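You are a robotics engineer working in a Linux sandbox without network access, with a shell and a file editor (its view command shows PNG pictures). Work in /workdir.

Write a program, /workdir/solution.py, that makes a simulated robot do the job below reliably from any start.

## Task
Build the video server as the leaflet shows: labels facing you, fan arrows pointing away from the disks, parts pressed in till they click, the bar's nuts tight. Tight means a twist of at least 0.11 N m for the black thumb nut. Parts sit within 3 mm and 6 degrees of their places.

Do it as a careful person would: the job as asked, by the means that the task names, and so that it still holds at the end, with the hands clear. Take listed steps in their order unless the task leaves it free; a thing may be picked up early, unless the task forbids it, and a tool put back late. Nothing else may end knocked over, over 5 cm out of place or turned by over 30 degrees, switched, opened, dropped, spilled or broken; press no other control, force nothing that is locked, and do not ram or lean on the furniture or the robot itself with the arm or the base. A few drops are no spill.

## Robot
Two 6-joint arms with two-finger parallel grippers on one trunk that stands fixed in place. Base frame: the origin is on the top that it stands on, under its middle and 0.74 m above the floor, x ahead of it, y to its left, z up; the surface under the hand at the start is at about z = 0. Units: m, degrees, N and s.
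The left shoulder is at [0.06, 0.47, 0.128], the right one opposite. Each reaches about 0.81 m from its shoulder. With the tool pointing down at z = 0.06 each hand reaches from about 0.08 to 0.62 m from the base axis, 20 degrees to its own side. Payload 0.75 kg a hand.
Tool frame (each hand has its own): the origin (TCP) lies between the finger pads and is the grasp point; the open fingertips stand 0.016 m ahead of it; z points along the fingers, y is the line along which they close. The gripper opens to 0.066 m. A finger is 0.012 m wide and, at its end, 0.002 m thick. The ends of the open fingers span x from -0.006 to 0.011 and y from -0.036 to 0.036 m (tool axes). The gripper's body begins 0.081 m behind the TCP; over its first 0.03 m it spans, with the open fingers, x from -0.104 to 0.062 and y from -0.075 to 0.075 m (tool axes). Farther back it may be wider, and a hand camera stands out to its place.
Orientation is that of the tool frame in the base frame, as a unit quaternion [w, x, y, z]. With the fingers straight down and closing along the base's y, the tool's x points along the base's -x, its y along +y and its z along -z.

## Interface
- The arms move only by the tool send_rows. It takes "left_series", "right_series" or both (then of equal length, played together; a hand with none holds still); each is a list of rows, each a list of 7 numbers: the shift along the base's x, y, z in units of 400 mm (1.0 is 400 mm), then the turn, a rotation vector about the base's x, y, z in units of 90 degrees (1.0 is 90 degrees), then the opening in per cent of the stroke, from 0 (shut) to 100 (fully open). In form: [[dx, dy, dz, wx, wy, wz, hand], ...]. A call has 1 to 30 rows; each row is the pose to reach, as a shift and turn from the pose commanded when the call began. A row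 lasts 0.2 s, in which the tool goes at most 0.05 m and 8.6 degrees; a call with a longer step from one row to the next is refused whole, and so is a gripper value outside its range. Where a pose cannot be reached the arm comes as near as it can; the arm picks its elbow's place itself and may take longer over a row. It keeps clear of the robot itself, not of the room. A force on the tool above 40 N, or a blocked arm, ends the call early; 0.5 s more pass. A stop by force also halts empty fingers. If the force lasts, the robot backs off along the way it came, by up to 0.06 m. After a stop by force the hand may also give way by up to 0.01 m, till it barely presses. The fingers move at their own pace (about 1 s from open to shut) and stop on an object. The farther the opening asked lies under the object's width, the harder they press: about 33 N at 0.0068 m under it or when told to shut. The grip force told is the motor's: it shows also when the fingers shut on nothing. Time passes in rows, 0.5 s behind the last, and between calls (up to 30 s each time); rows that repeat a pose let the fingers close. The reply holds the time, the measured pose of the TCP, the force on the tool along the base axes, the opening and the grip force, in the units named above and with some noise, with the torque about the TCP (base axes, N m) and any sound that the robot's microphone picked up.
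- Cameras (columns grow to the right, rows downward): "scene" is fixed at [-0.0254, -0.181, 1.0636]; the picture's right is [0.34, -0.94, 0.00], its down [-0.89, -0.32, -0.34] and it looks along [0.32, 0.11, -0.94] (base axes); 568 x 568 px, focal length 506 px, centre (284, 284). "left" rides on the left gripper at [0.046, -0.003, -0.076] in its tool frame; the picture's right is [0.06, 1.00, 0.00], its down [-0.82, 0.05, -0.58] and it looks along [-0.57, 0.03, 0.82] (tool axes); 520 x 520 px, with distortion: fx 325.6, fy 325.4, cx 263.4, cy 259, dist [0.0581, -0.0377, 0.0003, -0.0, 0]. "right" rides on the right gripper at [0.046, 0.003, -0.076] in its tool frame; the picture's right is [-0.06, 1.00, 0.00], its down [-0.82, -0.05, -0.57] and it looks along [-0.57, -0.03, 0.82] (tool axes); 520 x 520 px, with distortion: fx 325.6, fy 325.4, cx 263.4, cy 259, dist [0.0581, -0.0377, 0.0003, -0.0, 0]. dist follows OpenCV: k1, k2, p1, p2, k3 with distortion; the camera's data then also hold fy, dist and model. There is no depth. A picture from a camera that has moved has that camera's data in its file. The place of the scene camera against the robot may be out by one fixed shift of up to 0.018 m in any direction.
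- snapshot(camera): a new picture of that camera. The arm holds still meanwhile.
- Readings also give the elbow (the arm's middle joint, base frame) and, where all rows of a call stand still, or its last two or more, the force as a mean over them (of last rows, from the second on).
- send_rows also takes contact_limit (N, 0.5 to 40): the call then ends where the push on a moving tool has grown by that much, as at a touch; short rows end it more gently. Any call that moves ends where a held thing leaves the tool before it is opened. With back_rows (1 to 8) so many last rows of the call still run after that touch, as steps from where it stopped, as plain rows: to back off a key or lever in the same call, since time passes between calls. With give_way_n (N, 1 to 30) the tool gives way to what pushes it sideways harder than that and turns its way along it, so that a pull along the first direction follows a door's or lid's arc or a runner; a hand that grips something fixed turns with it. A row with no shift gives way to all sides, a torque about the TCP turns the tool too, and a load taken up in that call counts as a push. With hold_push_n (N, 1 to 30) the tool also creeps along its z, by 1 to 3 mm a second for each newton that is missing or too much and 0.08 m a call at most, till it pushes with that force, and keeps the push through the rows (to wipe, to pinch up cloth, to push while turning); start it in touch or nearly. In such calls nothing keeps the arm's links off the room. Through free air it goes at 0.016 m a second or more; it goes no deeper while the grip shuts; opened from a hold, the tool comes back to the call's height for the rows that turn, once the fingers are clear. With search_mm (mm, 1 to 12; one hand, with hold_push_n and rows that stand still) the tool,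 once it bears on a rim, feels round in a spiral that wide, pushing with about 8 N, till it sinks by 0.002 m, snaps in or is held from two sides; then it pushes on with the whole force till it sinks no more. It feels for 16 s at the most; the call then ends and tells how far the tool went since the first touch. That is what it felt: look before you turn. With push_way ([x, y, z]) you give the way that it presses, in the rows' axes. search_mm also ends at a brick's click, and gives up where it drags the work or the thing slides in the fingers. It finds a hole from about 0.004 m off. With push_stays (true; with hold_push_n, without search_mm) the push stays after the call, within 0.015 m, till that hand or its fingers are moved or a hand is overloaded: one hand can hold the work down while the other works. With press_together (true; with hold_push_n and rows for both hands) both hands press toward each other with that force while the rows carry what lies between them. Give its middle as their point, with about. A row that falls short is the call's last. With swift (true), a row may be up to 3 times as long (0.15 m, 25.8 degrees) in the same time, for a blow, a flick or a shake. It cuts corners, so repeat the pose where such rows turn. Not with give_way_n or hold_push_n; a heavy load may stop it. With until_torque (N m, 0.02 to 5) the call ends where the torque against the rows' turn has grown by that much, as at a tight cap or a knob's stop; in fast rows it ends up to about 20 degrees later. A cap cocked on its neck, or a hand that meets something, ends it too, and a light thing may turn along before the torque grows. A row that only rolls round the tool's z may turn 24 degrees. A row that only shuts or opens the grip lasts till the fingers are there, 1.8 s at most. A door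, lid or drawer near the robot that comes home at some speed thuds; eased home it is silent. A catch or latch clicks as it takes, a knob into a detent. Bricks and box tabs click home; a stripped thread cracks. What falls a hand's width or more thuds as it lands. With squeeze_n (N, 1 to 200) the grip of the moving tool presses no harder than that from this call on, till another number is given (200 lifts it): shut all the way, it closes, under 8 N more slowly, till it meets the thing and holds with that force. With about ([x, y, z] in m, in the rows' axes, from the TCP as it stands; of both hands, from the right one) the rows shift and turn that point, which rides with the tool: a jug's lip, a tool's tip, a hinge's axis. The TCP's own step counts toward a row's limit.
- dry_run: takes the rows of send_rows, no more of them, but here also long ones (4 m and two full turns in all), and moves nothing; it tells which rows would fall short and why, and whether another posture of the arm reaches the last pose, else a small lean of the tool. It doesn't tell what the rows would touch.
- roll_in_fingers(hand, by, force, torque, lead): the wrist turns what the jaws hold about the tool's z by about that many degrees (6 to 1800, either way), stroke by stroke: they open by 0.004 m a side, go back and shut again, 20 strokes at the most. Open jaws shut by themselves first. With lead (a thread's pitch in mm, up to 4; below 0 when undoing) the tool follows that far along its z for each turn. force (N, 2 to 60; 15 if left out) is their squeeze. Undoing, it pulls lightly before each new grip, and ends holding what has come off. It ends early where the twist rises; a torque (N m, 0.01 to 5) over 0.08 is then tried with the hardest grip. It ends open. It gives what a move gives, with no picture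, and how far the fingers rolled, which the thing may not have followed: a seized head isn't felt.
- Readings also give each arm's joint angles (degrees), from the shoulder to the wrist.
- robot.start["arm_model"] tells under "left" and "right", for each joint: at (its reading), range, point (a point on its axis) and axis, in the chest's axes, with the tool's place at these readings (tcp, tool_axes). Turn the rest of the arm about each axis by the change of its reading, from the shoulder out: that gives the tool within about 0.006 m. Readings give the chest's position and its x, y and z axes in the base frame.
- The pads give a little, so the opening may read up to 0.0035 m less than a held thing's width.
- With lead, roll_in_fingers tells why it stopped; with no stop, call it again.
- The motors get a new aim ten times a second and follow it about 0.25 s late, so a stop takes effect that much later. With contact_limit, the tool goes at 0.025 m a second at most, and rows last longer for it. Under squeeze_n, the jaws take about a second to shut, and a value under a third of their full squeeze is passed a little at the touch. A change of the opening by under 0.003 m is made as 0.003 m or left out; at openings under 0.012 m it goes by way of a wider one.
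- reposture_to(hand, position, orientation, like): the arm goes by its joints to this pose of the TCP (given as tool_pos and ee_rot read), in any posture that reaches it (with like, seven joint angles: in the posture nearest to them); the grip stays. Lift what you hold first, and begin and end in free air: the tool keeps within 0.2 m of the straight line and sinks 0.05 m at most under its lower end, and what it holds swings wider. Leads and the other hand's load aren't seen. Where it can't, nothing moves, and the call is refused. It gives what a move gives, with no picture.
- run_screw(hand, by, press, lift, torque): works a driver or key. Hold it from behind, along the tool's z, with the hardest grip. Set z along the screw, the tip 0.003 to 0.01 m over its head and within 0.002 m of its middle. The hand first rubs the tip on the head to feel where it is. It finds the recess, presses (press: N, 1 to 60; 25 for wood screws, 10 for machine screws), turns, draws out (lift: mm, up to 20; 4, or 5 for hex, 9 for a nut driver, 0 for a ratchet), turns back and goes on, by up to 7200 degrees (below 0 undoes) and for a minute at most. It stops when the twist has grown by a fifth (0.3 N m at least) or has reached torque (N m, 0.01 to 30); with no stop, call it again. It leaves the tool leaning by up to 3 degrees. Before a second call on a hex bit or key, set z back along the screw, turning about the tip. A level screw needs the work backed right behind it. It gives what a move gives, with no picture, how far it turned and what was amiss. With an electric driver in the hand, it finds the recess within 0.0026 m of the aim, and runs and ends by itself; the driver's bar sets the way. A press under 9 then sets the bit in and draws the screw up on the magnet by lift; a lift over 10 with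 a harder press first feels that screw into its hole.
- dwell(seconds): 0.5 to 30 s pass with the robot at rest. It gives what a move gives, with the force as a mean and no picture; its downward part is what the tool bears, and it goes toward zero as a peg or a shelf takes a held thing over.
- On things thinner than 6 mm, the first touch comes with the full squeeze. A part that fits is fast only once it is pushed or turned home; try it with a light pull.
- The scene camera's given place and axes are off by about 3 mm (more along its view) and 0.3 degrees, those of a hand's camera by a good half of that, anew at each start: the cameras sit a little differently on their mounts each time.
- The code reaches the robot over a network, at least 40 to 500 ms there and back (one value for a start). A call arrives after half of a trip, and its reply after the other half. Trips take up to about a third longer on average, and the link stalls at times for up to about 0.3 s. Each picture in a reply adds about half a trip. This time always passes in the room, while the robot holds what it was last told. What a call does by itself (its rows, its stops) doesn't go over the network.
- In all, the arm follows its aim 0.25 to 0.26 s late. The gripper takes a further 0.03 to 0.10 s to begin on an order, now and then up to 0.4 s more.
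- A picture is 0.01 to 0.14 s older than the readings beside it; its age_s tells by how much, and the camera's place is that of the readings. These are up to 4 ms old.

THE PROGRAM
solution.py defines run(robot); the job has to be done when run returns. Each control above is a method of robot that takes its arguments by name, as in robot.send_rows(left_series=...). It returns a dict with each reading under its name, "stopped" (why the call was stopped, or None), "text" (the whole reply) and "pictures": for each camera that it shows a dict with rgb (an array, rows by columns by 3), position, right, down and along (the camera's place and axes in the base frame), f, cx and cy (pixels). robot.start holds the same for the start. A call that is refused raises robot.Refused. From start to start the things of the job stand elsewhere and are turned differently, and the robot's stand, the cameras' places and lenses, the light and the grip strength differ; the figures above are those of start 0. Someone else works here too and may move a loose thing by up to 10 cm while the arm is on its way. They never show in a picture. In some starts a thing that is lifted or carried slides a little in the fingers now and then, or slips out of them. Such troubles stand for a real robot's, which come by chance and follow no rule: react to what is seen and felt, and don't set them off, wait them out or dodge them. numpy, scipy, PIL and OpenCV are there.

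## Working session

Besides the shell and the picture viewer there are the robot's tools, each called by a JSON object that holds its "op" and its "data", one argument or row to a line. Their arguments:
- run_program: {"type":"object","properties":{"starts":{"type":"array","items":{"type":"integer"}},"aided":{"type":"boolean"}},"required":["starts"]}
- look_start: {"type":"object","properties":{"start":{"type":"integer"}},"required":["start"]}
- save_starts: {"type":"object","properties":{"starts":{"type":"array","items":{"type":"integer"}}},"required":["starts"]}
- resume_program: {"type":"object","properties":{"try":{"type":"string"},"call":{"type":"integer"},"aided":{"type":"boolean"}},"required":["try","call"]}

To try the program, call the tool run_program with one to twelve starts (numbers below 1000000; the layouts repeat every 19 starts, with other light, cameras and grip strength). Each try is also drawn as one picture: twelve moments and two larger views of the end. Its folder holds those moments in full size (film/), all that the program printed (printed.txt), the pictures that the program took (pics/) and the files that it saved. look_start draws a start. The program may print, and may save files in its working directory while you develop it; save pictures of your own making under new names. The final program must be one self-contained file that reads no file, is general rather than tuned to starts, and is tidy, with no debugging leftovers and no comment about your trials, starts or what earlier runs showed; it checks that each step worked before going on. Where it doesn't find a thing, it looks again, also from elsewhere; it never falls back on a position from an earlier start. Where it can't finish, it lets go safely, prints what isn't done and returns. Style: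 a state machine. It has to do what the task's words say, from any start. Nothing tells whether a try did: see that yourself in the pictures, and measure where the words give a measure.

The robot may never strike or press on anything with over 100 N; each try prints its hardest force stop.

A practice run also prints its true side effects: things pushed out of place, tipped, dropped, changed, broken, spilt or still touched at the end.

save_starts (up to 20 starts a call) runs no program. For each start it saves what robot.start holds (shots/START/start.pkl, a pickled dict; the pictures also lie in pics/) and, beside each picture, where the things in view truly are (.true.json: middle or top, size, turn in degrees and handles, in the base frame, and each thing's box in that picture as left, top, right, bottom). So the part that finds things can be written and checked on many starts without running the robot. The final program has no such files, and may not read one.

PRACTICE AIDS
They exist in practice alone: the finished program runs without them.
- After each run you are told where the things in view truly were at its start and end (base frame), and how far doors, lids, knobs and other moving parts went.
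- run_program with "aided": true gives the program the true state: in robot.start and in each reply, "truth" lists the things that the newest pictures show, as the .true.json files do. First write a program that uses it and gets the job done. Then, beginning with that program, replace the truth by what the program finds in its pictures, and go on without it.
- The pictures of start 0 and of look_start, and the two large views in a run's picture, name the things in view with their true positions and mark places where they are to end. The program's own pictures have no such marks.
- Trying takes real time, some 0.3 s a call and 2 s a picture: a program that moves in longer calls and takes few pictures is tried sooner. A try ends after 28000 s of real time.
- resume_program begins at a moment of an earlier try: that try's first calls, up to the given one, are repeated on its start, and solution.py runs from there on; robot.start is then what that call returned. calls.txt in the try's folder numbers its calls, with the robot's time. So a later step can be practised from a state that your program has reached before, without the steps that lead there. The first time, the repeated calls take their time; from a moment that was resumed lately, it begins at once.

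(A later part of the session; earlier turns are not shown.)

```bash
cd /workdir; cat src/c_models.py
```

```text
# ----------------------------------------------------------------------------
# The kit. Its frame lies on the table under the middle of the chassis, x away
# from the robot and y toward the disks. A part's frame lies in its middle, with
# the kit's axes when the part is built in.
# ----------------------------------------------------------------------------

TABLE, BOARD, STEEL, WHITE = (58, 80, 100), (132, 130, 122), (128, 128, 126), (190, 185, 172)
BLACK, SOOT, GREEN, ORANGE = (34, 32, 33), (12, 12, 12), (26, 76, 36), (170, 80, 28)
LEAF, GOLD = (40, 110, 55), (110, 85, 30)
PURPLE, METAL, HOLDER = (90, 45, 125), (158, 155, 146), (125, 124, 120)
DISK_COLOURS = {"red": (150, 38, 36), "yellow": (185, 140, 22), "green": (40, 125, 58), "blue": (32, 68, 135)}
UNKNOWN = (np.nan,) * 3

BOARD_X, BOARD_Y, BOARD_TOP, FLOOR, PCB = (-130, 170), (-380, 380), 8.0, 15.8, 17.7
MAINBOARD, BACKPLANE = ((-96, 95), (-146, -34)), ((-72, 72), (30, 138))
PCB_Y, CPU_X, PIN_SPAN = -90.0, -64.2, 36.0
MEMORY_XS, CARD_X, POWER_X = (-16.0, 12.0), 42.0, 78.0
FAN_XS, FAN_Y = (-42.0, 42.0), -6.0
DISK_XS, DISK_Y = (-54.0, -18.0, 18.0, 54.0), 84.0
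STUD_X, POST_TOP, STUD_TOP = 84.1, 93.6, 107.7
PIN_STANDS, STAND_TOP = ((135.3, -290.3), (135.3, -340.3)), 17.7
MEMORY_RACKS, CARD_RACK, BAR_RACK = ((-55, -305), (-13, -305)), (32, -310), (10, 205)
DISK_RACKS = ((-50, 305), (-5, 305), (40, 305), (85, 305))


def channels(x, y, length, width, depth, zs, wall, colour):
    """Two facing U's that take the ends of a flat part; the length is over their backs."""
    solids = []
    for end in (-1, 1):
        back = y + end * length / 2
        solids.append(box(around(x, width), sorted((back, back - end * wall)), zs, colour))
        solids += [box(around(x + side * (width - wall) / 2, wall),
                       sorted((back - end * wall, back - end * depth)), zs, colour) for side in (-1, 1)]
    return solids


def chassis_shape():
    solids = [box((-100.5, 100.5), (148.4, 155.2), (BOARD_TOP, 78.1), BLACK),
              box((-100, 100), (-151, -148), (BOARD_TOP, 68.3), (105, 110, 105)),
              box(*MAINBOARD, (FLOOR, PCB), GREEN), box(*BACKPLANE, (FLOOR, PCB), GREEN),
              box(around(CPU_X, 27.8), around(PCB_Y, 27.8), (PCB, 20.9), (150, 135, 112))]
    solids += walls(around(CPU_X, 44.8), around(PCB_Y, 44.8), (PCB, 25.3), 1.5, WHITE)
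    plain = [box((-100, 100), (-150, 150), (BOARD_TOP, FLOOR), STEEL)]
    for side in (-1, 1):
        socket, stud = (CPU_X, PCB_Y + side * PIN_SPAN), (side * STUD_X, DISK_Y)
        solids += [rod(socket, 9.5, (PCB, 25.6), WHITE), rod(socket, 4.1, (25.6, 25.65), SOOT),
                   rod(stud, 4.9, (POST_TOP, STUD_TOP), (160, 145, 110)),
                   rod(stud, 10.4, (POST_TOP - 0.1, POST_TOP), METAL),
                   box(around(side * 98.4, 2), (-148, 150), (BOARD_TOP, 27.9), STEEL)]
        plain.append(rod(stud, 8.9, (FLOOR, POST_TOP - 0.1), (90, 110, 95)))
    for x, length in (*((x, 68) for x in MEMORY_XS), (CARD_X, 92)):
        solids.append(box(around(x, 8.1), around(PCB_Y, length), (PCB, 24), BLACK))
        solids += channels(x, PCB_Y, length + 5.8, 7.3, 6, (PCB, 34.8), 2, WHITE)
    solids += walls(around(POWER_X, 32.5), around(PCB_Y, 97.5), (PCB, 27.8), 3, BLACK)
    for x in FAN_XS:
        solids += walls(around(x, 65.9), around(FAN_Y, 30.8), (FLOOR, 30.9), 2.6, BLACK)
    for x in DISK_XS:
        solids += [box(around(x, 10.5), (DISK_Y - 39, DISK_Y - 6), (PCB, 23), BLACK),
                   box(around(x, 9.5), (DISK_Y + 0.4, DISK_Y + 40), (PCB, 22.6), BLACK)]
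        solids += channels(x, DISK_Y, 106, 20.7, 12.8, (PCB, 56), 2.6, BLACK)
    return Shape(solids, 3.0, plain)


def tray_shape():
    """The board that the kit lies on, with its racks."""
    solids = [box(BOARD_X, BOARD_Y, (0, BOARD_TOP), BOARD)]
    for x, y, length in ((-100.2, -205, 27.4), (-100.2, 205, 22.3), (-80.2, -305.2, 37.6), (-80.2, 305.1, 32.4)):
        solids.append(box(around(x, 10.6), around(y, length), (BOARD_TOP, 8.1), (175, 172, 160)))
    for stand in PIN_STANDS:
        solids += [rod(stand, 12.4, (BOARD_TOP, STAND_TOP), HOLDER),
                   rod(stand, 4.6, (STAND_TOP, STAND_TOP + 0.05), (60, 60, 58))]
    plain = [box(around(BAR_RACK[0] + side * 60, 5), around(BAR_RACK[1], 26), (BOARD_TOP, 17), HOLDER)
             for side in (-1, 1)]
    for rack in MEMORY_RACKS:
        plain += channels(*rack, 74, 7, 6, (BOARD_TOP, 25), 2, HOLDER)
    plain += channels(*CARD_RACK, 98, 7, 6, (BOARD_TOP, 28), 2, HOLDER)
    for rack in DISK_RACKS:
        plain += channels(*rack, 106, 21, 12, (BOARD_TOP, 30), 2.5, HOLDER)
    return Shape(solids, 3.0, plain)


def disk_shape(colour):
    return Shape([box((-7.5, 7.5), (-50, 50), (-32, 38), colour)], plain=[box((-2, 2), (4, 38), (-38, -32), BLACK)],
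                 marks=[box((-7.55, -7.5), (-31, 31), (-7.7, 32.2), (170, 168, 165)),
                        box((-5.7, 5.7), (-44, -27.8), (38, 38.05), WHITE)])


def memory_shape():
    solids = [box((-0.8, 0.8), (-34, 34), (-11, 15), LEAF), box((-0.8, 0.8), (-34, 34), (-15, -11), GOLD)]
    solids += [box((-2, 2), around(y * 15.5, 9.8), (-4.1, 5.1), BLACK) for y in (-1.5, -0.5, 0.5, 1.5)]
    return Shape(solids, 1.5, marks=[box((-0.85, -0.8), (-29.5, 0.6), (5.3, 14.2), WHITE)])


def card_shape():
    solids = [box((-0.8, 0.8), (-46, 46), (-21, 26), PURPLE), box((-0.8, 0.8), (-46, 46), (-26, -21), GOLD)]
    solids += [box((-5, 5), around(side * 27, 13.8), (-1.2, 11.2), (165, 130, 40)) for side in (-1, 1)]
    solids += [box((-2, 2), around(y * 23.8, 10), (-15.7, -6.6), BLACK) for y in (-1.5, -0.5, 0.5, 1.5)]
    return Shape(solids, 1.5, marks=[box((-0.85, -0.8), (-42, -15), (15, 24), WHITE)])


def power_shape():
    return Shape([box((-13, 13), (-46, 46), (-23, 23), ORANGE)],
                 marks=[box((-9, 9), (-39.5, 39.5), (23, 23.05), (105, 50, 20)),
                        box((-13.05, -13), (-33, 33), (-2, 18.4), WHITE)])


def fan_shape():
    return Shape([box((-30, 30), (-12.5, 12.5), (-30, 30), (42, 40, 40)),
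                  rod((0, 0), 55, (-12.55, 12.55), (19, 19, 19), axis=1)], 1.5,
                 marks=[prism([(-11.2, -1), (0, -11.2), (11.2, -1)], (30, 30.05), WHITE),
                        box((-4.5, 4.5), (-1, 10), (30, 30.05), WHITE),
                        rod((0, 0), 21.8, (-12.6, -12.5), (185, 185, 182), axis=1)])


def sink_shape():
    base, lug = -8.0, -6.5
    solids = [box((-20, 20), (-20, 20), (-14, base), METAL)]
    solids += [box(around((k - 4.5) * 4.33, 1.3), (-20, 20), (base, 14), (175, 172, 165)) for k in range(10)]
    for side in (-1, 1):
        solids += [box((-9.3, 9.3), sorted((side * 20, side * 43)), (lug - 3, lug), METAL),
                   rod((0, side * PIN_SPAN), 4.2, (lug, lug + 0.05), (45, 42, 38))]
    return Shape(solids, 1.5, [box((-19, 19), (-18.5, 18.5), (base, 6), (65, 62, 58))])


def bar_shape():
    solids = [box((-93, 93), (-9, 9), (-3, 3), (170, 170, 160))]
    solids += [rod((side * STUD_X, 0), 5.9, (3, 3.05), (70, 70, 66)) for side in (-1, 1)]
    return Shape(solids)


CHASSIS, TRAY = chassis_shape(), tray_shape()
TABLE_TOP = Shape([], plain=[box((-420, 420), (-700, 700), (-20, 0), TABLE)])
DISKS = {name: disk_shape(colour) for name, colour in DISK_COLOURS.items()}
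MEMORY, CARD, POWER, FAN, SINK, BAR = (
    memory_shape(), card_shape(), power_shape(), fan_shape(), sink_shape(), bar_shape())
PIN = Shape([rod((0, 0), 13, (-1.5, 10.5), WHITE), rod((0, 0), 4, (-10.5, -1.5), WHITE)], 1.2)
NUT = Shape([rod((0, 0), 19.7, (-6, 6), (42, 40, 40)), rod((0, 0), 5.5, (-6.05, 6.05), SOOT)])
LEAFLET = Shape([prism([(0, 0), (144, 263), (147, 261), (4, 0)], (-212, 212), (175, 165, 150), axis=1)], 3.0,
                [box((4, 175), (-212, 212), (0, 3), UNKNOWN)])
LEAFLET_PLACE = shift(200, 10, 0)
UNSURVEYED = Shape([], plain=[box((-480, 540), (-720, 720), (0, 95), UNKNOWN),
                              prism([(165, 0), (325, 300), (540, 300), (540, 0)], (-270, 290), UNKNOWN, axis=1)])
WALLS = Shape([], plain=[box((0, 160), (-100, 1400), (0, 500), UNKNOWN), box((-900, 0), (-160, 0), (0, 500), UNKNOWN)])
WALLS_PLACE = shift(385, -585, 0)

# The robot's own mounts, in its base frame.
STAND = Shape([], plain=[rod((0, 0), 100, (0, 110), UNKNOWN), rod((-10, 0), 55, (0, 500), UNKNOWN),
                         *(solid for y in (-470, 470) for solid in (
                             rod((60, y), 215, (0, 15), UNKNOWN), rod((60, y), 140, (0, 170), UNKNOWN)))])


# ----------------------------------------------------------------------------
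# The hand, in the tool frame
# ----------------------------------------------------------------------------

STROKE, TIP = 66.0, np.array([3.8, 0.0, 16.0])
FINGER_SECTIONS = ((16, -0.9, 8.5, -0.1, 0.5), (-20, -14.1, 20.4, 3.6, 18), (-40, -22, 27, 5.5, 24),
                   (-52, -25, 30, 6, 25), (-78, -22, 25, 6, 25))


def finger_solids(width, colour, grown=0.0):
    solids = []
    for side in (-1, 1):
        rings = [[(x, side * (width / 2 + y), z) for x, y in
                  ((low - grown, inner - grown), (high + grown, inner - grown),
                   (high + grown, outer + grown), (low - grown, outer + grown))]
                 for z, low, high, inner, outer in FINGER_SECTIONS]
        solids += [Solid(a, b, colour) for a, b in zip(rings, rings[1:])]
    return solids


@functools.lru_cache(32)
def finger_mask(width):
    """The fingers as something that hides what lies behind them."""
    return Shape([], plain=finger_solids(width, UNKNOWN, grown=0.5))


def fingertip_shape(width):
    """The fingers with edges to fit at their ends."""
    ends = finger_solids(width, BLACK)[::len(FINGER_SECTIONS) - 1]
    return Shape(ends, 1.0, finger_solids(width + 1, UNKNOWN)[1:len(FINGER_SECTIONS) - 1]
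                 + finger_solids(width + 1, UNKNOWN)[len(FINGER_SECTIONS):])


HAND_BODY = [box((-21, 25), (-76, 76), (-101, -76), BLACK), box((25, 62), (-13, 13), (-95, -74), BLACK),
             box((-40, 14), (-25, 25), (-140, -88), BLACK), box((-42, 40), (-35, 35), (-215, -135), BLACK),
             prism([(-110, -97), (-92, -97), (-40, -118), (-40, -136), (-78, -141), (-120, -122)],
                   (-25, 25), BLACK, axis=1)]
BACKDROP = Body(Shape([], plain=[box((-400, 400), (-400, 400), (60, 70), (170, 180, 185))]), np.eye(4))
```

```bash
cd /workdir; cat src/g_arm.py src/h_kinds.py
```

```text
# ----------------------------------------------------------------------------
# An arm: moving it to where it is meant to be, and looking with its camera
# ----------------------------------------------------------------------------

class Trouble(Exception):
    """A step did not go as planned."""


def camera_pose(picture):
    pose = shift(*1000 * np.array(picture["position"]))
    pose[:3, :3] = Rotation.from_matrix(np.c_[picture["right"], picture["down"], picture["along"]]).as_matrix()
    return pose


class Encoder:
    """Turns a picture's camera pose, which is finer and newer than the last reading, into a
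    reading. The two differ by a mount on the tool and by a shift in the base frame."""

    def __init__(self):
        self.rows, self.values, self.turns = [np.c_[np.zeros((3, 3)), 0.15 * np.eye(3)]], [np.zeros(3)], []

    def tool(self, reading, camera):
        self.rows.append(np.c_[reading[:3, :3], np.eye(3)])
        self.values.append(camera[:3, 3] - reading[:3, 3])
        self.turns.append(reading[:3, :3].T @ camera[:3, :3])
        places = np.linalg.lstsq(np.vstack(self.rows), np.concatenate(self.values), rcond=None)[0]
        self.mount = shift(*places[:3])
        self.mount[:3, :3] = Rotation.from_matrix(self.turns).mean().as_matrix()
        return shift(*-places[3:]) @ camera @ inv(self.mount)


class Lag:
    """How far each joint stays behind its aim: a sag, and a friction band on the side of its
    last motion. Both grow with the arm's weight on the joint, and are learnt from the readings."""

    TYPICAL = np.array([[0, 0, 0.12, 0], [0, -1.5, 0.17, 0.8], [0, -1.35, 0.15, 0.62],
                        [0, -4.5, 0.1, 2], [0, -4.5, 0.15, 2], [0, -5, 0.14, 2]])
    NOISE = np.array([0.12, 0.14, 0.21, 0.14, 0.19, 0.18])
    GIVE = np.array([0.18, 0.18, 0.157, 0.62, 0.62, 0.62])
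    PRESLIDE = 0.07

    def __init__(self, chain):
        self.chain, self.values = chain, self.TYPICAL.copy()
        self.covariance = np.array([spread(0.1, 0.01 + 0.22 * abs(sag), 0.04, 0.01 + 0.2 * band)
                                    for _, sag, _, band in self.TYPICAL])
        self.side, self.moved, self.weight = np.zeros(6), np.zeros(6), 0.0

    def terms(self, q, side):
        """What the values are multiplied by."""
        pose, points, axes = self.chain.links(q)
        elbow, wrist, hand = (np.cross(point - points, axes)[:, 2] / 1000
                              for point in (points[2], points[3], apply(pose, (-10, 0, -100))))
        lever = hand + 0.3 * wrist + 0.5 * elbow * (np.arange(6) < 2)
        return np.c_[np.ones(6), lever, side, side * np.abs(lever)]

    def give(self, q, weight):
        """How much farther the aim has to lie for a weight between the fingers."""
        pose, points, axes = self.chain.links(q)
        return -self.GIVE * weight * np.cross(pose[:3, 3] - points, axes)[:, 2] / 1000

    def aim(self, q, side=np.zeros(6)):
        return q + self.give(q, self.weight) + (self.terms(q, side) * self.values).sum(1)

    def aims(self, q, path):
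        aims, steps = [], np.diff([q, *path], axis=0)
        for step, goal in zip(steps, path):
            self.side = np.clip(self.side + step / self.PRESLIDE, -1, 1)
            aims.append(self.aim(goal, self.side))
        self.moved = np.abs(steps).sum(0)
        self.covariance[:, 0, 0] += min(0.015 + 0.001 * norm(self.moved), 0.06) ** 2
        return np.array(aims)

    def learn(self, q, aim):
        terms, misses = self.terms(q, self.side), aim - self.aim(q, self.side)
        for j in np.flatnonzero((np.abs(self.side) == 1) & (self.moved > 0.4) & (np.abs(misses) < 1)):
            covariance = self.covariance[j]
            gain = covariance @ terms[j] / (terms[j] @ covariance @ terms[j] + self.NOISE[j] ** 2)
            self.values[j] += gain * misses[j]
            covariance -= np.outer(gain, terms[j] @ covariance)


class Arm:
    """All poses are true ones of the tool, in the kit's frame."""

    HOME = np.array([10.0, -25.0, 105.0, 0.0, 100.0, 0.0])
    EFFORT = np.array([1, 1, 1, 0.7, 0.7, 0.5])
    SWEET_SPOT = 17

    def __init__(self, robot, side, world):
        self.robot, self.side, self.world, self.chain = robot, side, world, Chain(side)
        self.lag, self.opening, self.load, self.clicked = Lag(self.chain), STROKE, None, False
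        self.read(robot.start)
        self.encoder = Encoder()
        self.encoder.tool(self.reading, camera_pose(robot.start["pictures"][side]))
        self.mount, self.patch = self.encoder.mount, np.eye(4)
        self.calibration = Calibration(self.chain, world.stand.pose, self.mount)
        self.aim = None

    # Readings and kinematics

    def read(self, reply):
        w, x, y, z = reply[self.side + "_ee_rot"]
        self.reading = shift(*1000 * np.array(reply[self.side + "_tool_pos"]))
        self.reading[:3, :3] = Rotation.from_quat([x, y, z, w]).as_matrix()
        q = self.chain.joints(self.reading)
        self.q = q if np.isfinite(q).all() else np.delete(reply[self.side + "_joint angles"], 2)
        self.width = 1000 * reply[self.side + "_width"]
        self.reply = self.listen(reply)

    def listen(self, reply):
        self.clicked |= any(word in reply.get("heard", "") for word in ("snap", "click"))
        return reply

    def pose_at(self, q):
        return self.patch @ self.calibration.camera(q) @ inv(self.mount)

    @property
    def pose(self):
        return self.pose_at(self.q)

    def joints(self, poses):
        return self.calibration.joints(inv(self.patch) @ poses @ self.mount)

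    def slack(self, q):
        """How many degrees these postures are from the arm's limits; below 0 if beyond."""
        ends = np.minimum(q - self.chain.LOW, self.chain.HIGH - q).min(-1) - 2.5
        folded = 106 + 0.3 * np.maximum(150 - np.abs(q[..., 5]), 0) - q[..., 4]
        return np.nan_to_num(np.min([ends, folded, q[..., 2] - self.chain.CRANK - 9], 0), nan=-1)

    # Motion

    def sync(self, aim):
        """Sets the commanded pose outright, as needed after the robot has altered it."""
        pose = self.chain.tool(aim)
        x, y, z, w = Rotation.from_matrix(pose[:3, :3]).as_quat().tolist()
        self.read(self.robot.reposture_to(hand=self.side, position=(pose[:3, 3] / 1000).tolist(),
                                          orientation=[w, x, y, z]))
        self.aim = aim

    def play(self, aims, **options):
        """Sends joint aims as rows. Returns why they were stopped, if they were."""
        if self.aim is None:
            self.sync(self.lag.aim(self.q))
        smooth = [self.aim]
        for aim in aims:
            gap, angle = gap_between(self.chain.tool(smooth[-1]), self.chain.tool(aim))
            smooth += list(np.linspace(smooth[-1], aim, 2 + int(max(gap / 49, angle / 8.4)))[1:])
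        for first in range(1, len(smooth), 30):
            origin, chunk = self.chain.tool(self.aim), smooth[first:first + 30]
            rows = [[*(step_between(origin, self.chain.tool(aim)) / np.repeat([400, 90], 3)).tolist(),
                     float(np.clip(100 * self.opening / STROKE, 0, 100))] for aim in chunk]
            self.read(self.robot.send_rows(**{self.side + "_series": rows}, **options))
            self.aim = chunk[-1]
            if self.reply["stopped"] or "short" in self.reply["text"]:
                self.aim = None
                return self.reply["stopped"] or "fell short"

    def paced(self, path, speed):
        """Rows along a fine path of postures, starting and ending gently."""
        poses = self.chain.tool(path)
        gaps = norm(np.diff(poses[:, :3, 3], axis=0), axis=1) / (0.2 * speed)
        angles = deg(norm(np.diff(poses[:, :3, :3], axis=0), axis=(1, 2))) / 2 ** 0.5 / min(7.6, 1 + speed / 12)
        length = np.r_[0, np.cumsum(np.maximum(gaps, angles) + 1e-9)]
        rows = 1
        while True:
            pace = np.minimum(np.minimum(np.arange(1, rows + 1), np.arange(rows, 0, -1)) * 0.4 + (speed < 70), 1)
            if pace.sum() >= length[-1]:
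                marks = np.cumsum(pace) / pace.sum() * length[-1]
                return [np.array([np.interp(mark, length, joint) for joint in path.T]) for mark in marks]
            rows += 1

    def line(self, start, goal):
        """Postures along the straight way between two poses."""
        step = step_between(start, goal)
        path = self.joints(np.array([nudged(start, step * t) for t in np.linspace(0, 1, 12)]))
        if not np.isfinite(path).all():
            raise Trouble("the way is out of reach")
        return path

    def follow(self, legs, free=True, settle=2, **options):
        """Runs legs of (path, speed). Free motion teaches the lag and must not be stopped."""
        rows = [row for path, speed in legs for row in self.paced(path, speed)]
        aims = self.lag.aims(self.q, rows + rows[-1:] * settle)
        stopped = self.play(aims, **options)
        if stopped and free:
            raise Trouble("the arm was stopped: " + stopped)
        if free:
            self.lag.learn(self.q, self.aim)
        return stopped

    def slide(self, goal, speed=60, **options):
        return self.follow([(self.line(self.pose, goal), speed)], **options)

    def settle_at(self, goal, tolerance=0.7):
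        """Goes to a pose, and again if it lands too far beside it."""
        for attempt in range(4):
            self.slide(shift(z=0.4 * (2 - attempt)) @ goal, 60)
            miss = step_between(goal, self.pose)
            if norm(miss[:2]) < tolerance * (1 + 0.2 * attempt):
                break

    def press(self, goal, force):
        """Goes to a pose and leans on it, by aiming each joint as far beyond as it will give."""
        rows = self.paced(self.line(self.pose, goal), 40)
        aims, q = list(self.lag.aims(self.q, rows)), rows[-1]
        give = self.lag.give(q, -force)
        side = np.where(np.abs(give) > 0.3, np.sign(give), self.lag.side)
        shares = [*np.linspace(0, 1, 2 + int(force / 5))[1:], 1, 1]
        return self.play(aims + [self.lag.aim(q, side) + share * give for share in shares])

    def push(self, force, seconds=0.6, **options):
        """Lets the robot press straight down, with the rows standing still."""
        rows = [[0.0] * 6 + [100 * self.opening / STROKE]] * round(seconds / 0.2)
        way = (self.reading @ inv(self.pose))[:3, :3] @ -Z
        self.read(self.robot.send_rows(**{self.side + "_series": rows}, hold_push_n=force,
                                       push_way=way.tolist(), **options))
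        self.aim = None

    def relax(self):
        """Takes all force off what the hand touches."""
        if self.aim is None:
            self.sync(self.lag.aim(self.q))
        else:
            self.play(np.linspace(self.aim, self.lag.aim(self.q), 3)[1:])

    def grip(self, opening):
        self.opening = min(opening, STROKE)
        return self.play([self.lag.aim(self.q) if self.aim is None else self.aim])

    def roll(self, angle, torque, pace=23.9):
        """Turns the hand about its own axis until the torque is met. Returns whether it was."""
        if self.aim is None:
            self.relax()
        axis = self.chain.tool(self.aim)[:3, 2]
        turns = [0, *np.linspace(0, angle, 1 + int(np.ceil(abs(angle) / pace)))[1:], angle]
        rows = [[0.0, 0.0, 0.0, *(axis * t / 90).tolist(), 100 * self.opening / STROKE] for t in turns]
        self.read(self.robot.send_rows(**{self.side + "_series": rows}, until_torque=torque))
        self.aim = self.aim + np.eye(6)[5] * self.chain.sign * angle
        if self.reply["stopped"] or "short" in self.reply["text"]:
            self.aim = None
        return "torque" in (self.reply["stopped"] or "")

    # The load

    def take(self, part, grip):
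        """Notes a part as held. The pads centre and align it; the rest is as the hand came down."""
        miss = inv(part.pose @ grip) @ self.pose
        part.in_hand = inv(grip @ shift(miss[0, 3], 0, miss[2, 3]) @ ry(turn_of(miss)[1]))
        part.carrier, self.load, self.lag.weight = None, part, part.kind.weight

    def let_go(self):
        self.load.in_hand, self.load, self.lag.weight = None, None, 0.0

    def find_load(self, view):
        """Fits the load to a view, as it was taken or as it may have slid. Returns whether it is there."""
        part, axes, results = self.load, np.kron(np.eye(2), self.pose[:3, :3]), []
        for prior, handicap in ((spread(0.8, 0.4, 0.8, 1, 1.5, 1), 0), (spread(5, 0.5, 5, 2, 12, 2), 0.08)):
            part.pose = self.pose @ part.in_hand
            fit = align([view], [part], apply(self.pose, TIP - 6 * Z), axes @ prior @ axes.T)
            results.append((fit.share - handicap, part.pose))
        part.share, part.pose = max(results, key=lambda result: result[0])
        read_marks(part, view)
        part.in_hand = inv(self.pose) @ part.pose
        return part.share > 0.3

    # Finding a way

    def clear(self, q, relief, ease=TRAVEL):
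        """Whether the arm, with its load, is clear of everything in these postures."""
        poses = self.pose_at(q)
        free = relief.admits(poses, max(self.opening, self.width), ease)
        if self.load:
            free &= relief.above(poses @ self.load.in_hand, self.load.kind.skin, 3, 8) > 0
        _, joints, _ = self.chain.links(q + self.calibration.offsets)
        forearm = apply(self.calibration.base, np.linspace(joints[:, 2], joints[:, 3], 8))
        heights = relief.height(forearm[..., 0], forearm[..., 1], 5)
        return free & (forearm[..., 2] - 45 > heights).all(0)

    def route(self, start, goal):
        """The shortest clear way between two postures: straight, or by raised ones."""
        relief = self.world.relief(self.load)
        lift = np.array([0, -1, 0, 0, 1, 0])

        def raised(q):
            return [np.clip(q + k * lift, self.chain.LOW + 3, self.chain.HIGH - 3) for k in (5, 10, 18, 30)]

        def fine(a, b):
            return np.linspace(a, b, 3 + int(np.abs(a - b) @ [1, 1, 0.8, 0.4, 0.4, 0.25]))

        def length(way):
            return sum(12 + norm((a - b) * self.EFFORT) for a, b in zip(way, way[1:]))

        @functools.cache
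        def passable(a, b):
            blocked = ~self.clear(fine(np.array(a), np.array(b)), relief)
            if a == tuple(start):
                blocked &= ~np.logical_and.accumulate(blocked & (np.arange(len(blocked)) < 3))
            return not blocked[:-1].any()

        ups, downs = raised(start), raised(goal)
        vias = [[], *([q] for q in ups + downs), *([a, b] for a in ups for b in downs),
                *([a, np.r_[middle[0], self.HOME[1:5], middle[5]], b] for a in ups[1::2] for b in downs[1::2]
                  for middle in [(a + b) / 2])]
        for way in sorted(([start, *via, goal] for via in vias), key=length):
            if all(passable(tuple(a), tuple(b)) for a, b in zip(way, way[1:])):
                return [fine(a, b) for a, b in zip(way, way[1:])]
        raise Trouble("there is no clear way")

    def over(self, pose, least):
< truncated lines 310-357 >
        fit = align([view], [carrier], pivot, spread(2.5, 2.5, 0.1, 0.03, 0.03, 1.2))
        after, carrier.pose = carrier.pose, before
        doubt = 0.8 + 1.5 * np.trace(self.calibration.doubt(view.q)[:2, :2]) ** 0.5
        if fit.share > 0.4 and fit.count > 40 and norm(fit.step[:2]) + abs(fit.step[5]) > doubt:
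            self.world.move(carrier, after)

    def look(self, carrier=None):
        """A picture, with its pose corrected by the kit. It also teaches the calibration."""
        self.patch = np.eye(4)
        view = self.snap()
        if carrier:
            self.track(view, carrier)
        fit = self.register(view)
        if fit:
            self.calibration.add(view.q, nudged(view.pose, fit.bias), fit.information)
            self.patch = view.pose @ inv(self.calibration.camera(view.q))
        return view

    def would_see(self, q, point):
        x, y, z = apply(inv(self.calibration.camera(q)), point)
        return abs(x) < 0.5 * z and -0.55 * z < y < 0.3 * z

    def vantage(self, point, distance, dislike=lambda ways: 0, slants=(0, 15, 30, 45), near=None):
        """A posture from which the camera sees the point, if there is one. Dislike rates the ways of looking."""
        circle = np.arange(0, 360, 22.5)
        slant, azimuth, roll = (a.ravel() for a in np.meshgrid(slants, circle, circle))
        cameras = np.tile(np.eye(4), (len(slant), 1, 1))
        cameras[:, :3, :3] = spin(2, azimuth) @ spin(1, 180 - slant) @ spin(2, roll)
        ways = cameras[:, :3, 2].copy()
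        cameras[:, :3, 3] = point - distance * ways
        q = self.calibration.joints(cameras @ rx(-self.SWEET_SPOT))
        cost = norm((q - (self.q if near is None else near)) * self.EFFORT, axis=1) + 0.6 * slant + dislike(ways)
        order = np.flatnonzero((self.slack(q) > 0) & ((slant > 0) | (azimuth == 0)))
        order = order[np.argsort(cost[order])]
        relief, screen = self.world.relief(self.load), self.world.relief(self.load, *self.world.unsurveyed)
        sight = np.outer(np.linspace(0, distance - 25, 80), Z)
        for first in range(0, len(order), 24):
            ids = order[first:first + 24]
            ids = ids[self.clear(q[ids], relief) & (screen.above(cameras[ids], sight) > 0)]
            if len(ids):
                return q[ids[0]]

    def find_kit(self):
        """The first sighting of the kit, which is told by its two green boards."""
        for k in range(6):
            posture = self.vantage(np.array([10.0, 0, 20]) + 30 * (k % 3) * self.chain.sign * Y, 340,
                                   lambda ways: 90 * norm(ways - rz(25 * (k % 2))[:3, :3] @ [0.4, 0, -0.9], axis=1))
            if posture is not None:
                self.travel(posture)
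            view = self.snap()
            for pose in [inv(place) @ view.pose for place in green_places(view)]:
                view.pose = pose
                pivot = view.on_level(view.centre - [0, 100], PCB)
                align([view], self.world.kit, pivot, spread(9, 9, 7, 2.5, 2.5, 2.5), move_views=True, finest=2)
                fit = align([view], self.world.kit, view.pose[:3, 3], spread(3, 3, 3, 0.7, 0.7, 0.7), move_views=True)
                if fit.share > 0.42:
                    self.calibration.add(view.q, view.pose, fit.information)
                    self.world.stand.pose = self.calibration.base
                    return view
        raise Trouble("the kit is not to be seen")

    def find_fingers(self, views):
        """Corrects the camera's place on the hand by the open fingers in some pictures."""
        fingers = Body(fingertip_shape(self.width), np.eye(4))
        views = [copy.copy(view) for view in views]
        for view in views:
            view.pose, view.scenery, view.riders = self.mount, [BACKDROP], []
        fit = align(views, [fingers], self.mount[:3, 3], spread(1.8, 1.4, 2.2, 0.15, 0.15, 0.15))
        if fit.share > 0.3:
            self.mount = inv(fingers.pose) @ self.mount


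def green_places(view):
    """Poses of the kit that lay its boards on the green in a picture, the best first."""
    pitch = 6.0
    xs, ys = np.arange(-330, 330, pitch), np.arange(-420, 420, pitch)
    points = np.stack(np.meshgrid(xs, ys, [PCB], indexing="ij"), -1).reshape(-1, 3)
    colours = view.colours(view.project(points).reshape(len(xs), len(ys), 2), 1.5)
    shown = view.sees(view.scene()[-1:], points).reshape(len(xs), len(ys))
    green = colours[..., 1] > 1.25 * np.maximum(colours[..., 0], colours[..., 2]) + 2
    evidence = (shown * np.where(green, 1, -0.25)).astype(np.float32)
    grid = np.stack(np.meshgrid(np.arange(-162, 163, pitch), np.arange(-240, 241, pitch), indexing="ij"), -1)
    peaks = []
    for yaw in (-12, -6, 0, 6, 12):
        x, y = np.moveaxis(grid @ rz(yaw)[:2, :2], -1, 0)
        pattern = np.full(x.shape, -0.7, np.float32)
        for (x0, x1), (y0, y1) in (MAINBOARD, BACKPLANE):
            pattern[(x > x0) & (x < x1) & (y > y0) & (y < y1)] = 1
        score = cv2.filter2D(evidence, -1, pattern, borderType=cv2.BORDER_CONSTANT)
        peaks += [(score[i, j] * (1 - abs(yaw) / 200), xs[i], ys[j], yaw)
                  for i, j in np.argwhere((score == cv2.dilate(score, np.ones((15, 15)))) & (score > 0))]
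    places = []
    for _, x, y, yaw in sorted(peaks, reverse=True):
        if all(norm(place[:2, 3] - (x, y)) > 40 for place in places):
            places.append(shift(x, y) @ rz(yaw))
    return places[:3]


# ----------------------------------------------------------------------------
# The sorts of part: how they rest, are gripped and go in
# ----------------------------------------------------------------------------

SAME = (np.eye(4),)
HALF_TURNS = (np.eye(4), rz(180))
BRICK_TURNS = (np.eye(4), rz(180), rx(180), ry(180))
SQUARE_TURNS = tuple(flip @ ry(angle) for flip in HALF_TURNS for angle in range(0, 360, 90))
ROUND_TURNS = tuple(rz(angle) for angle in range(0, 360, 15))
FACES = (Z, -Z, X, -X, Y, -Y)

Hold = collections.namedtuple("Hold", "axis width point outward span aside depth", defaults=(Z, 30, 3.0, 6.0))
Hold.__doc__ = """Grips that close along an axis, from within span of the outward direction. The point
lies that far aside of the tool's axis and that deep between the fingers."""
Fitting = collections.namedtuple("Fitting", "entry end force lean")
Fitting.__doc__ = """Heights over the seat at which a part meets the rim and comes to rest, the force
that clicks it in, and how far the hand may lean meanwhile."""


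def upright(up):
    """The least turn that brings this direction of a part to the top."""
    return rx(180) if up[2] < -0.999 else turn(unit(np.cross(up, Z)) * deg(np.arccos(min(up[2], 1))))


class Kind:
    """Turns that are alike leave a part as it is; twins differ only by its marks. Ups are
    its sides that can be on top as it rests."""

    def __init__(self, name, shape, colour, holds, fitting, ups=(Z,), alike=SAME, twins=SAME, racks=(),
                 weight=0.3, least_share=0.38):
        self.name, self.shape, self.colour, self.fitting = name, shape, colour, fitting
        self.least_share = least_share
        self.ups, self.alike, self.twins = ups, np.array(alike), np.array(twins)
        self.racks, self.weight = racks, weight
        self.skin = skin([solid for solid in shape.solids if solid not in shape.marks], 5)
        self.size = shape.high - shape.low
        self.tops = np.array([same[:3, :3] @ up for same in alike for up in ups or [Z]])
        grips, widths = [], []
        for hold in holds:
            for axis in (hold.axis, -hold.axis):
                frame = shift(*hold.point)
                frame[:3, :3] = np.c_[np.cross(hold.outward, axis), axis, -hold.outward]
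                for angle in np.arange(-hold.span, hold.span + 1, 5 if hold.span < 50 else 7.5):
                    grips.append(frame @ ry(angle) @ shift(-hold.aside, 0, hold.depth - TIP[2]))
                    widths.append(hold.width)
        self.grips, self.widths = np.array(grips), np.array(widths)

    def outlines(self):
        """Attitudes at rest that differ in outline."""
        kept, same = [], np.array([a @ b for a in self.alike for b in self.twins])
        for attitude in (yaw @ upright(up) for up in self.ups for yaw in ROUND_TURNS):
            if not kept or np.abs(np.array(kept)[:, None] - attitude @ same).max((2, 3)).min() > 0.05:
                kept.append(attitude)
        return kept


def disk_kind(name):
    return Kind(name + " disk", DISKS[name], DISK_COLOURS[name], [Hold(X, 15, (0, 0, 30))], Fitting(32.3, 0, 32, 25),
                (), twins=HALF_TURNS, racks=[shift(*rack, 46.3) for rack in DISK_RACKS], weight=2.0)


HEAT_SINK = Kind("heat sink", SINK, (95, 92, 88), [Hold(X, 40, (0, 0, 6))], Fitting(4.4, 0, 0, 20),
                 alike=HALF_TURNS, weight=0.8, least_share=0.55)
PUSH_PIN = Kind("push pin", PIN, WHITE, [Hold(Y, 13, (0, 0, 5.5), span=142.5, aside=3.8, depth=2.6)], Fitting(9, 0, 18, 55),
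                (X, -Z), ROUND_TURNS, racks=[shift(*stand, STAND_TOP + 1.5) for stand in PIN_STANDS],
                weight=0, least_share=0.72)
MEMORY_MODULE = Kind("memory module", MEMORY, LEAF, [Hold(X, 4, (0, 0, 5))], Fitting(17.1, 0, 18, 20),
                     (), twins=HALF_TURNS, racks=[shift(*rack, 23) for rack in MEMORY_RACKS], weight=0.1)
POWER_CARD = Kind("camera power card", CARD, PURPLE, [Hold(X, 1.6, (0, 0, 12))], Fitting(17.1, 0, 20, 20),
                  (), twins=HALF_TURNS, racks=[shift(*CARD_RACK, 34)])
POWER_MODULE = Kind("power module", POWER, ORANGE,
                    [Hold(X, 26, 10 * side * Z, side * Z, 90) for side in (1, -1)]
                    + [Hold(Z, 46, 4 * face + 8 * end, unit(face + end), 60) for face in (X, -X) for end in (Y, -Y)],
                    Fitting(10.1, 0, 18, 50), FACES, twins=BRICK_TURNS, weight=1.2, least_share=0.6)
CASE_FAN = Kind("case fan", FAN, BLACK,
                [Hold(Y, 25, 18 * side, side, 45) for side in FACES[:4]]
                + [Hold(np.cross(Y, side), 60, 4 * face + 12 * side, unit(face + side), 52.5)
                   for face in (Y, -Y) for side in FACES[:4]],
                Fitting(15.1, 0, 22, 50), FACES, twins=SQUARE_TURNS, weight=0.5, least_share=0.55)
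CLAMP_BAR = Kind("disk clamp bar", BAR, (170, 170, 160), [Hold(Y, 18, (0, 0, 4), span=20)], Fitting(14.1, 0, 0, 20),
                 alike=BRICK_TURNS, racks=[shift(*BAR_RACK, 20)])
THUMB_NUT = Kind("thumb nut", NUT, BLACK, [Hold(Y, 19.5, (0, 0, 4.5), span=45, aside=0.5)], Fitting(8.4, 4.6, 0, 1),
                 (Z, X), [flip @ yaw for flip in (np.eye(4), rx(180)) for yaw in ROUND_TURNS],
                 weight=0, least_share=0.72)

# The leaflet's steps: each part and its seat in the chassis.
STEPS = [(HEAT_SINK, shift(CPU_X, PCB_Y, 34.7)),
         *((PUSH_PIN, shift(CPU_X, PCB_Y + side * PIN_SPAN, 29.8)) for side in (-1, 1)),
         *((MEMORY_MODULE, shift(x, PCB_Y, PCB + 15)) for x in MEMORY_XS),
         (POWER_CARD, shift(CARD_X, PCB_Y, PCB + 26)),
         (POWER_MODULE, shift(POWER_X, PCB_Y, PCB + 23)),
         *((CASE_FAN, shift(x, FAN_Y, FLOOR + 30)) for x in FAN_XS[::-1]),
         *((disk_kind(name), shift(x, DISK_Y, PCB + 38)) for name, x in zip(DISK_COLOURS, DISK_XS)),
         (CLAMP_BAR, shift(0, DISK_Y, POST_TOP + 3)),
         *((THUMB_NUT, shift(side * STUD_X, DISK_Y, 105.3)) for side in (-1, 1))]


class Part(Body):
    """A part that has been found. Its carrier is the tray if it is in a rack, and the
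    chassis if it is in its seat. The evidence speaks for each of its twin poses."""

    def __init__(self, kind, pose, carrier=None):
        super().__init__(kind.shape, pose)
        self.kind, self.carrier, self.in_hand, self.built = kind, carrier, None, False
        self.share, self.evidence, self.failures = 0.0, np.zeros(len(kind.twins)), 0

    def likely_poses(self):
        return self.pose @ self.kind.twins[self.evidence > self.evidence.max() - 8]


# ----------------------------------------------------------------------------
# What is known to be on the table
# ----------------------------------------------------------------------------

class World:
    """The kit, its surroundings and the parts found so far, in the kit's frame."""

    def __init__(self):
        self.chassis, self.tray, self.table = (Body(shape, np.eye(4)) for shape in (CHASSIS, TRAY, TABLE_TOP))
        self.kit = [self.chassis, self.tray]
        self.leaflet, self.walls = Body(LEAFLET, LEAFLET_PLACE), Body(WALLS, WALLS_PLACE)
        self.stand = Body(STAND, shift(-310, 5, 0))
        self.unsurveyed, self.clutter = [Body(UNSURVEYED, np.eye(4))], None
        self.parts, self.reliefs = [], {}

    def fixtures(self):
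        return [self.chassis, self.tray, self.table, self.leaflet, self.walls, self.stand]

    def bodies(self):
        return self.fixtures() + self.parts

    def loose(self, kind):
        return [part for part in self.parts if part.kind is kind and not part.built]

    def move(self, carrier, pose):
        motion = pose @ inv(carrier.pose)
        for body in [carrier, *(part for part in self.parts if part.carrier is carrier)]:
            body.pose = motion @ body.pose

    def relief(self, *without, cloths=True):
        loose = [body for body in self.parts + self.unsurveyed if body not in without]
        return self.kept_relief(loose, self.kept_relief(self.fixtures(), self.clutter if cloths else None))

    def kept_relief(self, bodies, ground=None):
        key = ground, *((body.shape, body.pose.tobytes()) for body in bodies)
        self.reliefs[key] = self.reliefs.pop(key, None) or Relief(bodies, ground)
        if len(self.reliefs) > 5:
            del self.reliefs[next(iter(self.reliefs))]
        return self.reliefs[key]

    def floor(self, points):
        """The height of the table or the tray under some points."""
        x, y, _ = np.moveaxis(apply(inv(self.tray.pose), points), -1, 0)
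        return BOARD_TOP * ((x > BOARD_X[0]) & (x < BOARD_X[1]) & (y > BOARD_Y[0]) & (y < BOARD_Y[1]))

    def settled(self, kind, pose):
        """The pose in which a part rests near this one: flat, or leaning on the tray's edge."""
        up = kind.tops[(kind.tops @ pose[2, :3]).argmax()]
        flat = placed(upright(pose[:3, :3] @ up) @ pose, pose[:3, 3] * [1, 1, 0])
        points = apply(flat, kind.skin)
        lowest = points[:, 2].min()
        sole = points[points[:, 2] < lowest + 0.1]
        floor = self.floor(sole)
        if np.ptp(floor) == 0 or kind.size.max() < 30:
            return shift(z=np.median(floor) - lowest) @ flat
        slopes = np.stack(np.meshgrid(*[np.linspace(-0.36, 0.36, 37)] * 2), -1).reshape(-1, 2)
        heights = (floor - slopes @ (sole[:, :2] - flat[:2, 3]).T).max(1)
        best = (heights + 0.1 * norm(slopes, axis=1)).argmin()
        tilt = inv(upright(unit(np.r_[-slopes[best], 1])))
        return placed(tilt @ flat, flat[:3, 3] + Z * (heights[best] - lowest / tilt[2, 2]))
```

```bash
cd /workdir; sed -n 305,362p src/g_arm.py; cat src/j_planning.py
```

```text
            if all(passable(tuple(a), tuple(b)) for a, b in zip(way, way[1:])):
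                return [fine(a, b) for a, b in zip(way, way[1:])]
        raise Trouble("there is no clear way")

    def over(self, pose, least):
        """The lowest posture straight above a pose from which the arm can travel."""
        q = self.joints(np.array([shift(z=height) @ pose for height in np.arange(least, 160, 8)]))
        q = q[np.logical_and.accumulate(self.slack(q) > -2)]
        if not len(q):
            raise Trouble("there is no room above")
        free = self.clear(q, self.world.relief(self.load))
        return q[free.argmax() if free.any() else -1]

    def way_up(self, least):
        """The leg that takes the hand out from between things."""
        return self.line(self.pose, self.pose_at(self.over(self.pose, least))), 90

    def rise(self, least):
        self.follow([self.way_up(least)], free=False, settle=0)

    def travel(self, goal, before=(), after=()):
        """Goes to a posture through free air, between the given legs."""
        start = before[-1][0][-1] if before else self.q
        self.follow([*before, *((path, 220) for path in self.route(start, goal)), *after])
        self.patch = np.eye(4)

    def park(self):
        if np.abs(self.q - self.HOME).max() > 5:
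            self.travel(self.HOME)

    # Sight

    def snap(self):
        picture = self.listen(self.robot.snapshot(camera=self.side))["pictures"][self.side]
        q = self.q = self.chain.joints(self.encoder.tool(self.reading, camera_pose(picture)))
        if self.load:
            self.load.pose = self.pose @ self.load.in_hand
        view = View(picture, self.patch @ self.calibration.camera(q), self.world.bodies(),
                    [Body(finger_mask(round(self.width)), inv(self.mount))])
        view.q = q
        return view

    def register(self, view):
        """Lays a view on the kit's edges. Returns the fit, if it can be trusted."""
        view.pose = expected = self.calibration.camera(view.q)
        fit = align([view], self.world.kit, expected[:3, 3], self.calibration.doubt(view.q), move_views=True)
        if fit.share > 0.35 and fit.count > 25:
            return fit
        view.pose = expected

    def track(self, view, carrier):
        """Follows the chassis or the tray if it has slid farther than the arm could be out."""
        before, pivot = carrier.pose, self.pose[:3, 3]
        fit = align([view], [carrier], pivot, spread(2.5, 2.5, 0.1, 0.03, 0.03, 1.2))
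        after, carrier.pose = carrier.pose, before
        doubt = 0.8 + 1.5 * np.trace(self.calibration.doubt(view.q)[:2, :2]) ** 0.5
        if fit.share > 0.4 and fit.count > 40 and norm(fit.step[:2]) + abs(fit.step[5]) > doubt:
            self.world.move(carrier, after)
# ----------------------------------------------------------------------------
# Planning grips, and resting places between them
# ----------------------------------------------------------------------------

Transfer = collections.namedtuple("Transfer", "arm grip width start target role cost")
FINGER_ROOM, WIND = 8.0, 158.0


def free_spots(world, relief, arms, part):
    """A few places on the table or the tray with room for a part, handy for the arms."""
    grid = np.stack(np.meshgrid(np.arange(-240, 300, 20.0), np.arange(-480, 400, 20.0), [0.0]), -1).reshape(-1, 3)
    grid[:, 2] = world.floor(grid)
    circle = spin(2, np.arange(0, 360, 20.0))[:, :, 0]
    disc = grid[:, None] + np.vstack([circle * (part.kind.size.max() / 2 + 4) * k for k in (0.3, 0.65, 1)])
    flat = (relief.height(disc[..., 0], disc[..., 1], 3) == grid[:, 2:]) & (world.floor(disc) == grid[:, 2:])
    grid = grid[flat.all(1)]
    ring = grid[:, None] + np.vstack([circle * radius for radius in (60, 110)])
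    crowding = np.minimum(relief.height(ring[..., 0], ring[..., 1], 4), 100).mean(1)
    spots = []
    for arm in arms:
        reach = norm((grid - apply(arm.calibration.base, arm.chain.shoulder))[:, :2], axis=1)
        chosen = []
        for spot in grid[np.argsort(np.abs(reach - 380) + 3 * crowding + 0.1 * norm(grid - part.pose[:3, 3], axis=1))]:
            if len(chosen) < 4 and all(norm(spot - other) > 70 for other in chosen):
                chosen.append(spot)
        spots += chosen
    return spots


class Planner:
    """Rates every grip of each arm at each pose of a part: where it is, in its seat and at
    rest on free spots. Clearance is checked only along the best chain of transfers."""

    REGRASP, GOOD_ENOUGH = 6.0, 16.0

    def __init__(self, world, arms, part, seat):
        self.world, self.arms, self.part, self.kind = world, arms, part, part.kind
        self.relief = world.relief(part)
        self.grips, self.widths = self.kind.grips, self.kind.widths
        self.holder = next((arm for arm in arms if arm.load is part), None)
        if self.holder:
            self.grips = np.concatenate([self.grips, [inv(part.in_hand)]])
            self.widths = np.append(self.widths, self.holder.width + 1)
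        self.poses, self.roles = np.zeros((0, 4, 4)), np.zeros(0, str)
        self.costs, self.checked = np.zeros((0, len(arms), len(self.grips)), np.float32), set()
        self.add(part.pose @ self.kind.alike, "start", 70)
        self.add(seat @ self.kind.alike, "seat", self.kind.fitting.lean, seat[:3, 2])

    def add(self, poses, role, lean, up=Z):
        upward = np.einsum("nj,gjk->ngk", up @ poses[:, :3, :3], self.grips)
        tilt, slope = deg(np.arccos(np.clip(-upward[..., 2], -1, 1))), deg(np.arcsin(np.abs(upward[..., 1]).clip(0, 1)))
        n, g = np.nonzero((tilt < lean + 0.5) & (slope < 22))
        tools = poses[n] @ self.grips[g]
        awkward = (1 + (role == "seat")) * (tilt[n, g] / 30) ** 2 + (slope[n, g] / 10) ** 2 + 0.5 * (self.widths[g] > 55)
        costs = np.full((len(poses), *self.costs.shape[1:]), np.inf, np.float32)
        for k, arm in enumerate(self.arms):
            q = arm.joints(np.array([tools, shift(z=self.kind.fitting.entry + 30) @ tools]))
            slack, bend = arm.slack(q).min(0), q[0, :, 2] - Chain.CRANK
            twist = q[0, :, 5] * arm.chain.sign + WIND * (role == "seat" and self.kind is THUMB_NUT)
            strain = np.maximum(55 - bend, 0) ** 2 / 100 + np.maximum(10 - slack, 0) / 4 + np.abs(twist) / 400
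            costs[n, k, g] = np.where(slack > 1, strain + awkward, np.inf)
        self.poses, self.costs = np.concatenate([self.poses, poses]), np.concatenate([self.costs, costs])
        self.roles = np.append(self.roles, [role] * len(poses))

    def check(self, node, k):
        """Strikes out the grips at one pose for which there is no room."""
        self.checked.add((node, k))
        costs = self.costs[node, k]
        for width in set(self.widths[np.isfinite(costs)]):
            ids = np.flatnonzero(np.isfinite(costs) & (self.widths == width))
            tools, opening = self.poses[node] @ self.grips[ids], min(width + FINGER_ROOM, STROKE)
            fits = self.relief.admits(tools, opening, TIGHT) & self.relief.admits(tools, width, TIGHT)
            costs[ids] += np.where(fits, 1.5 * ~self.relief.admits(tools, opening, ROOMY), np.inf)

    def chain(self):
        """The cheapest transfers, as (from, arm, grip, to), with their cost."""
        arrive = np.where(self.roles == "seat", 0, np.inf).astype(np.float32)
        between = (self.roles == "rack") | (self.roles == "spot")
        for _ in range(3):
            holding = (self.costs + arrive[:, None, None]).min(0)
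            leave = (self.costs + holding).min((1, 2))
            arrive = np.where(between, leave + self.REGRASP, arrive)
        holding = (self.costs + arrive[:, None, None]).min(0)
        node = np.where(self.roles == "start", (self.costs + holding).min((1, 2)), np.inf).argmin()
        transfers, total = [], np.inf
        while not transfers or between[node]:
            if self.holder and not transfers:
                k, g = self.arms.index(self.holder), len(self.grips) - 1
                cost = holding[k, g]
            else:
                k, g = np.unravel_index((self.costs[node] + holding).argmin(), holding.shape)
                cost = self.costs[node, k, g] + holding[k, g]
            if cost == np.inf:
                break
            total = total if transfers else cost
            transfers.append((node, k, g, (self.costs[:, k, g] + arrive).argmin()))
            node = transfers[-1][3]
        return transfers, total

    def solve(self):
        for _ in range(150):
            transfers, cost = self.chain()
            unchecked = {(node, k) for start, k, _, end in transfers for node in (start, end)} - self.checked
            if not unchecked:
                return transfers, cost
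            for node, k in unchecked:
                self.check(node, k)
        return [], np.inf

    def rests(self):
        """Poses in which the part can be put down: in an empty rack, or on a free spot."""
        others = [part.pose[:3, 3] for part in self.world.parts if part is not self.part]
        racks = [rack for rack in (self.world.tray.pose @ rack for rack in self.kind.racks)
                 if all(norm(rack[:3, 3] - other) > 20 for other in others)]
        self.add(np.array([rack @ same for rack in racks for same in self.kind.alike]).reshape(-1, 4, 4), "rack", 56)
        attitudes = [yaw @ upright(up) for up in self.kind.ups for yaw in ROUND_TURNS]
        heights = [-apply(attitude, self.kind.shape.corners)[:, 2].min() for attitude in attitudes]
        self.add(np.array([placed(attitude, spot + height * Z)
                           for spot in free_spots(self.world, self.relief, self.arms, self.part)
                           for attitude, height in zip(attitudes, heights)]).reshape(-1, 4, 4), "spot", 56)

    def first_transfer(self):
        transfers, cost = self.solve()
        if cost > self.GOOD_ENOUGH:
            self.rests()
            transfers, cost = self.solve()
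        if transfers:
            start, k, g, end = transfers[0]
            return Transfer(self.arms[k], self.grips[g], self.widths[g], self.poses[start], self.poses[end],
                            self.roles[end], cost)
```

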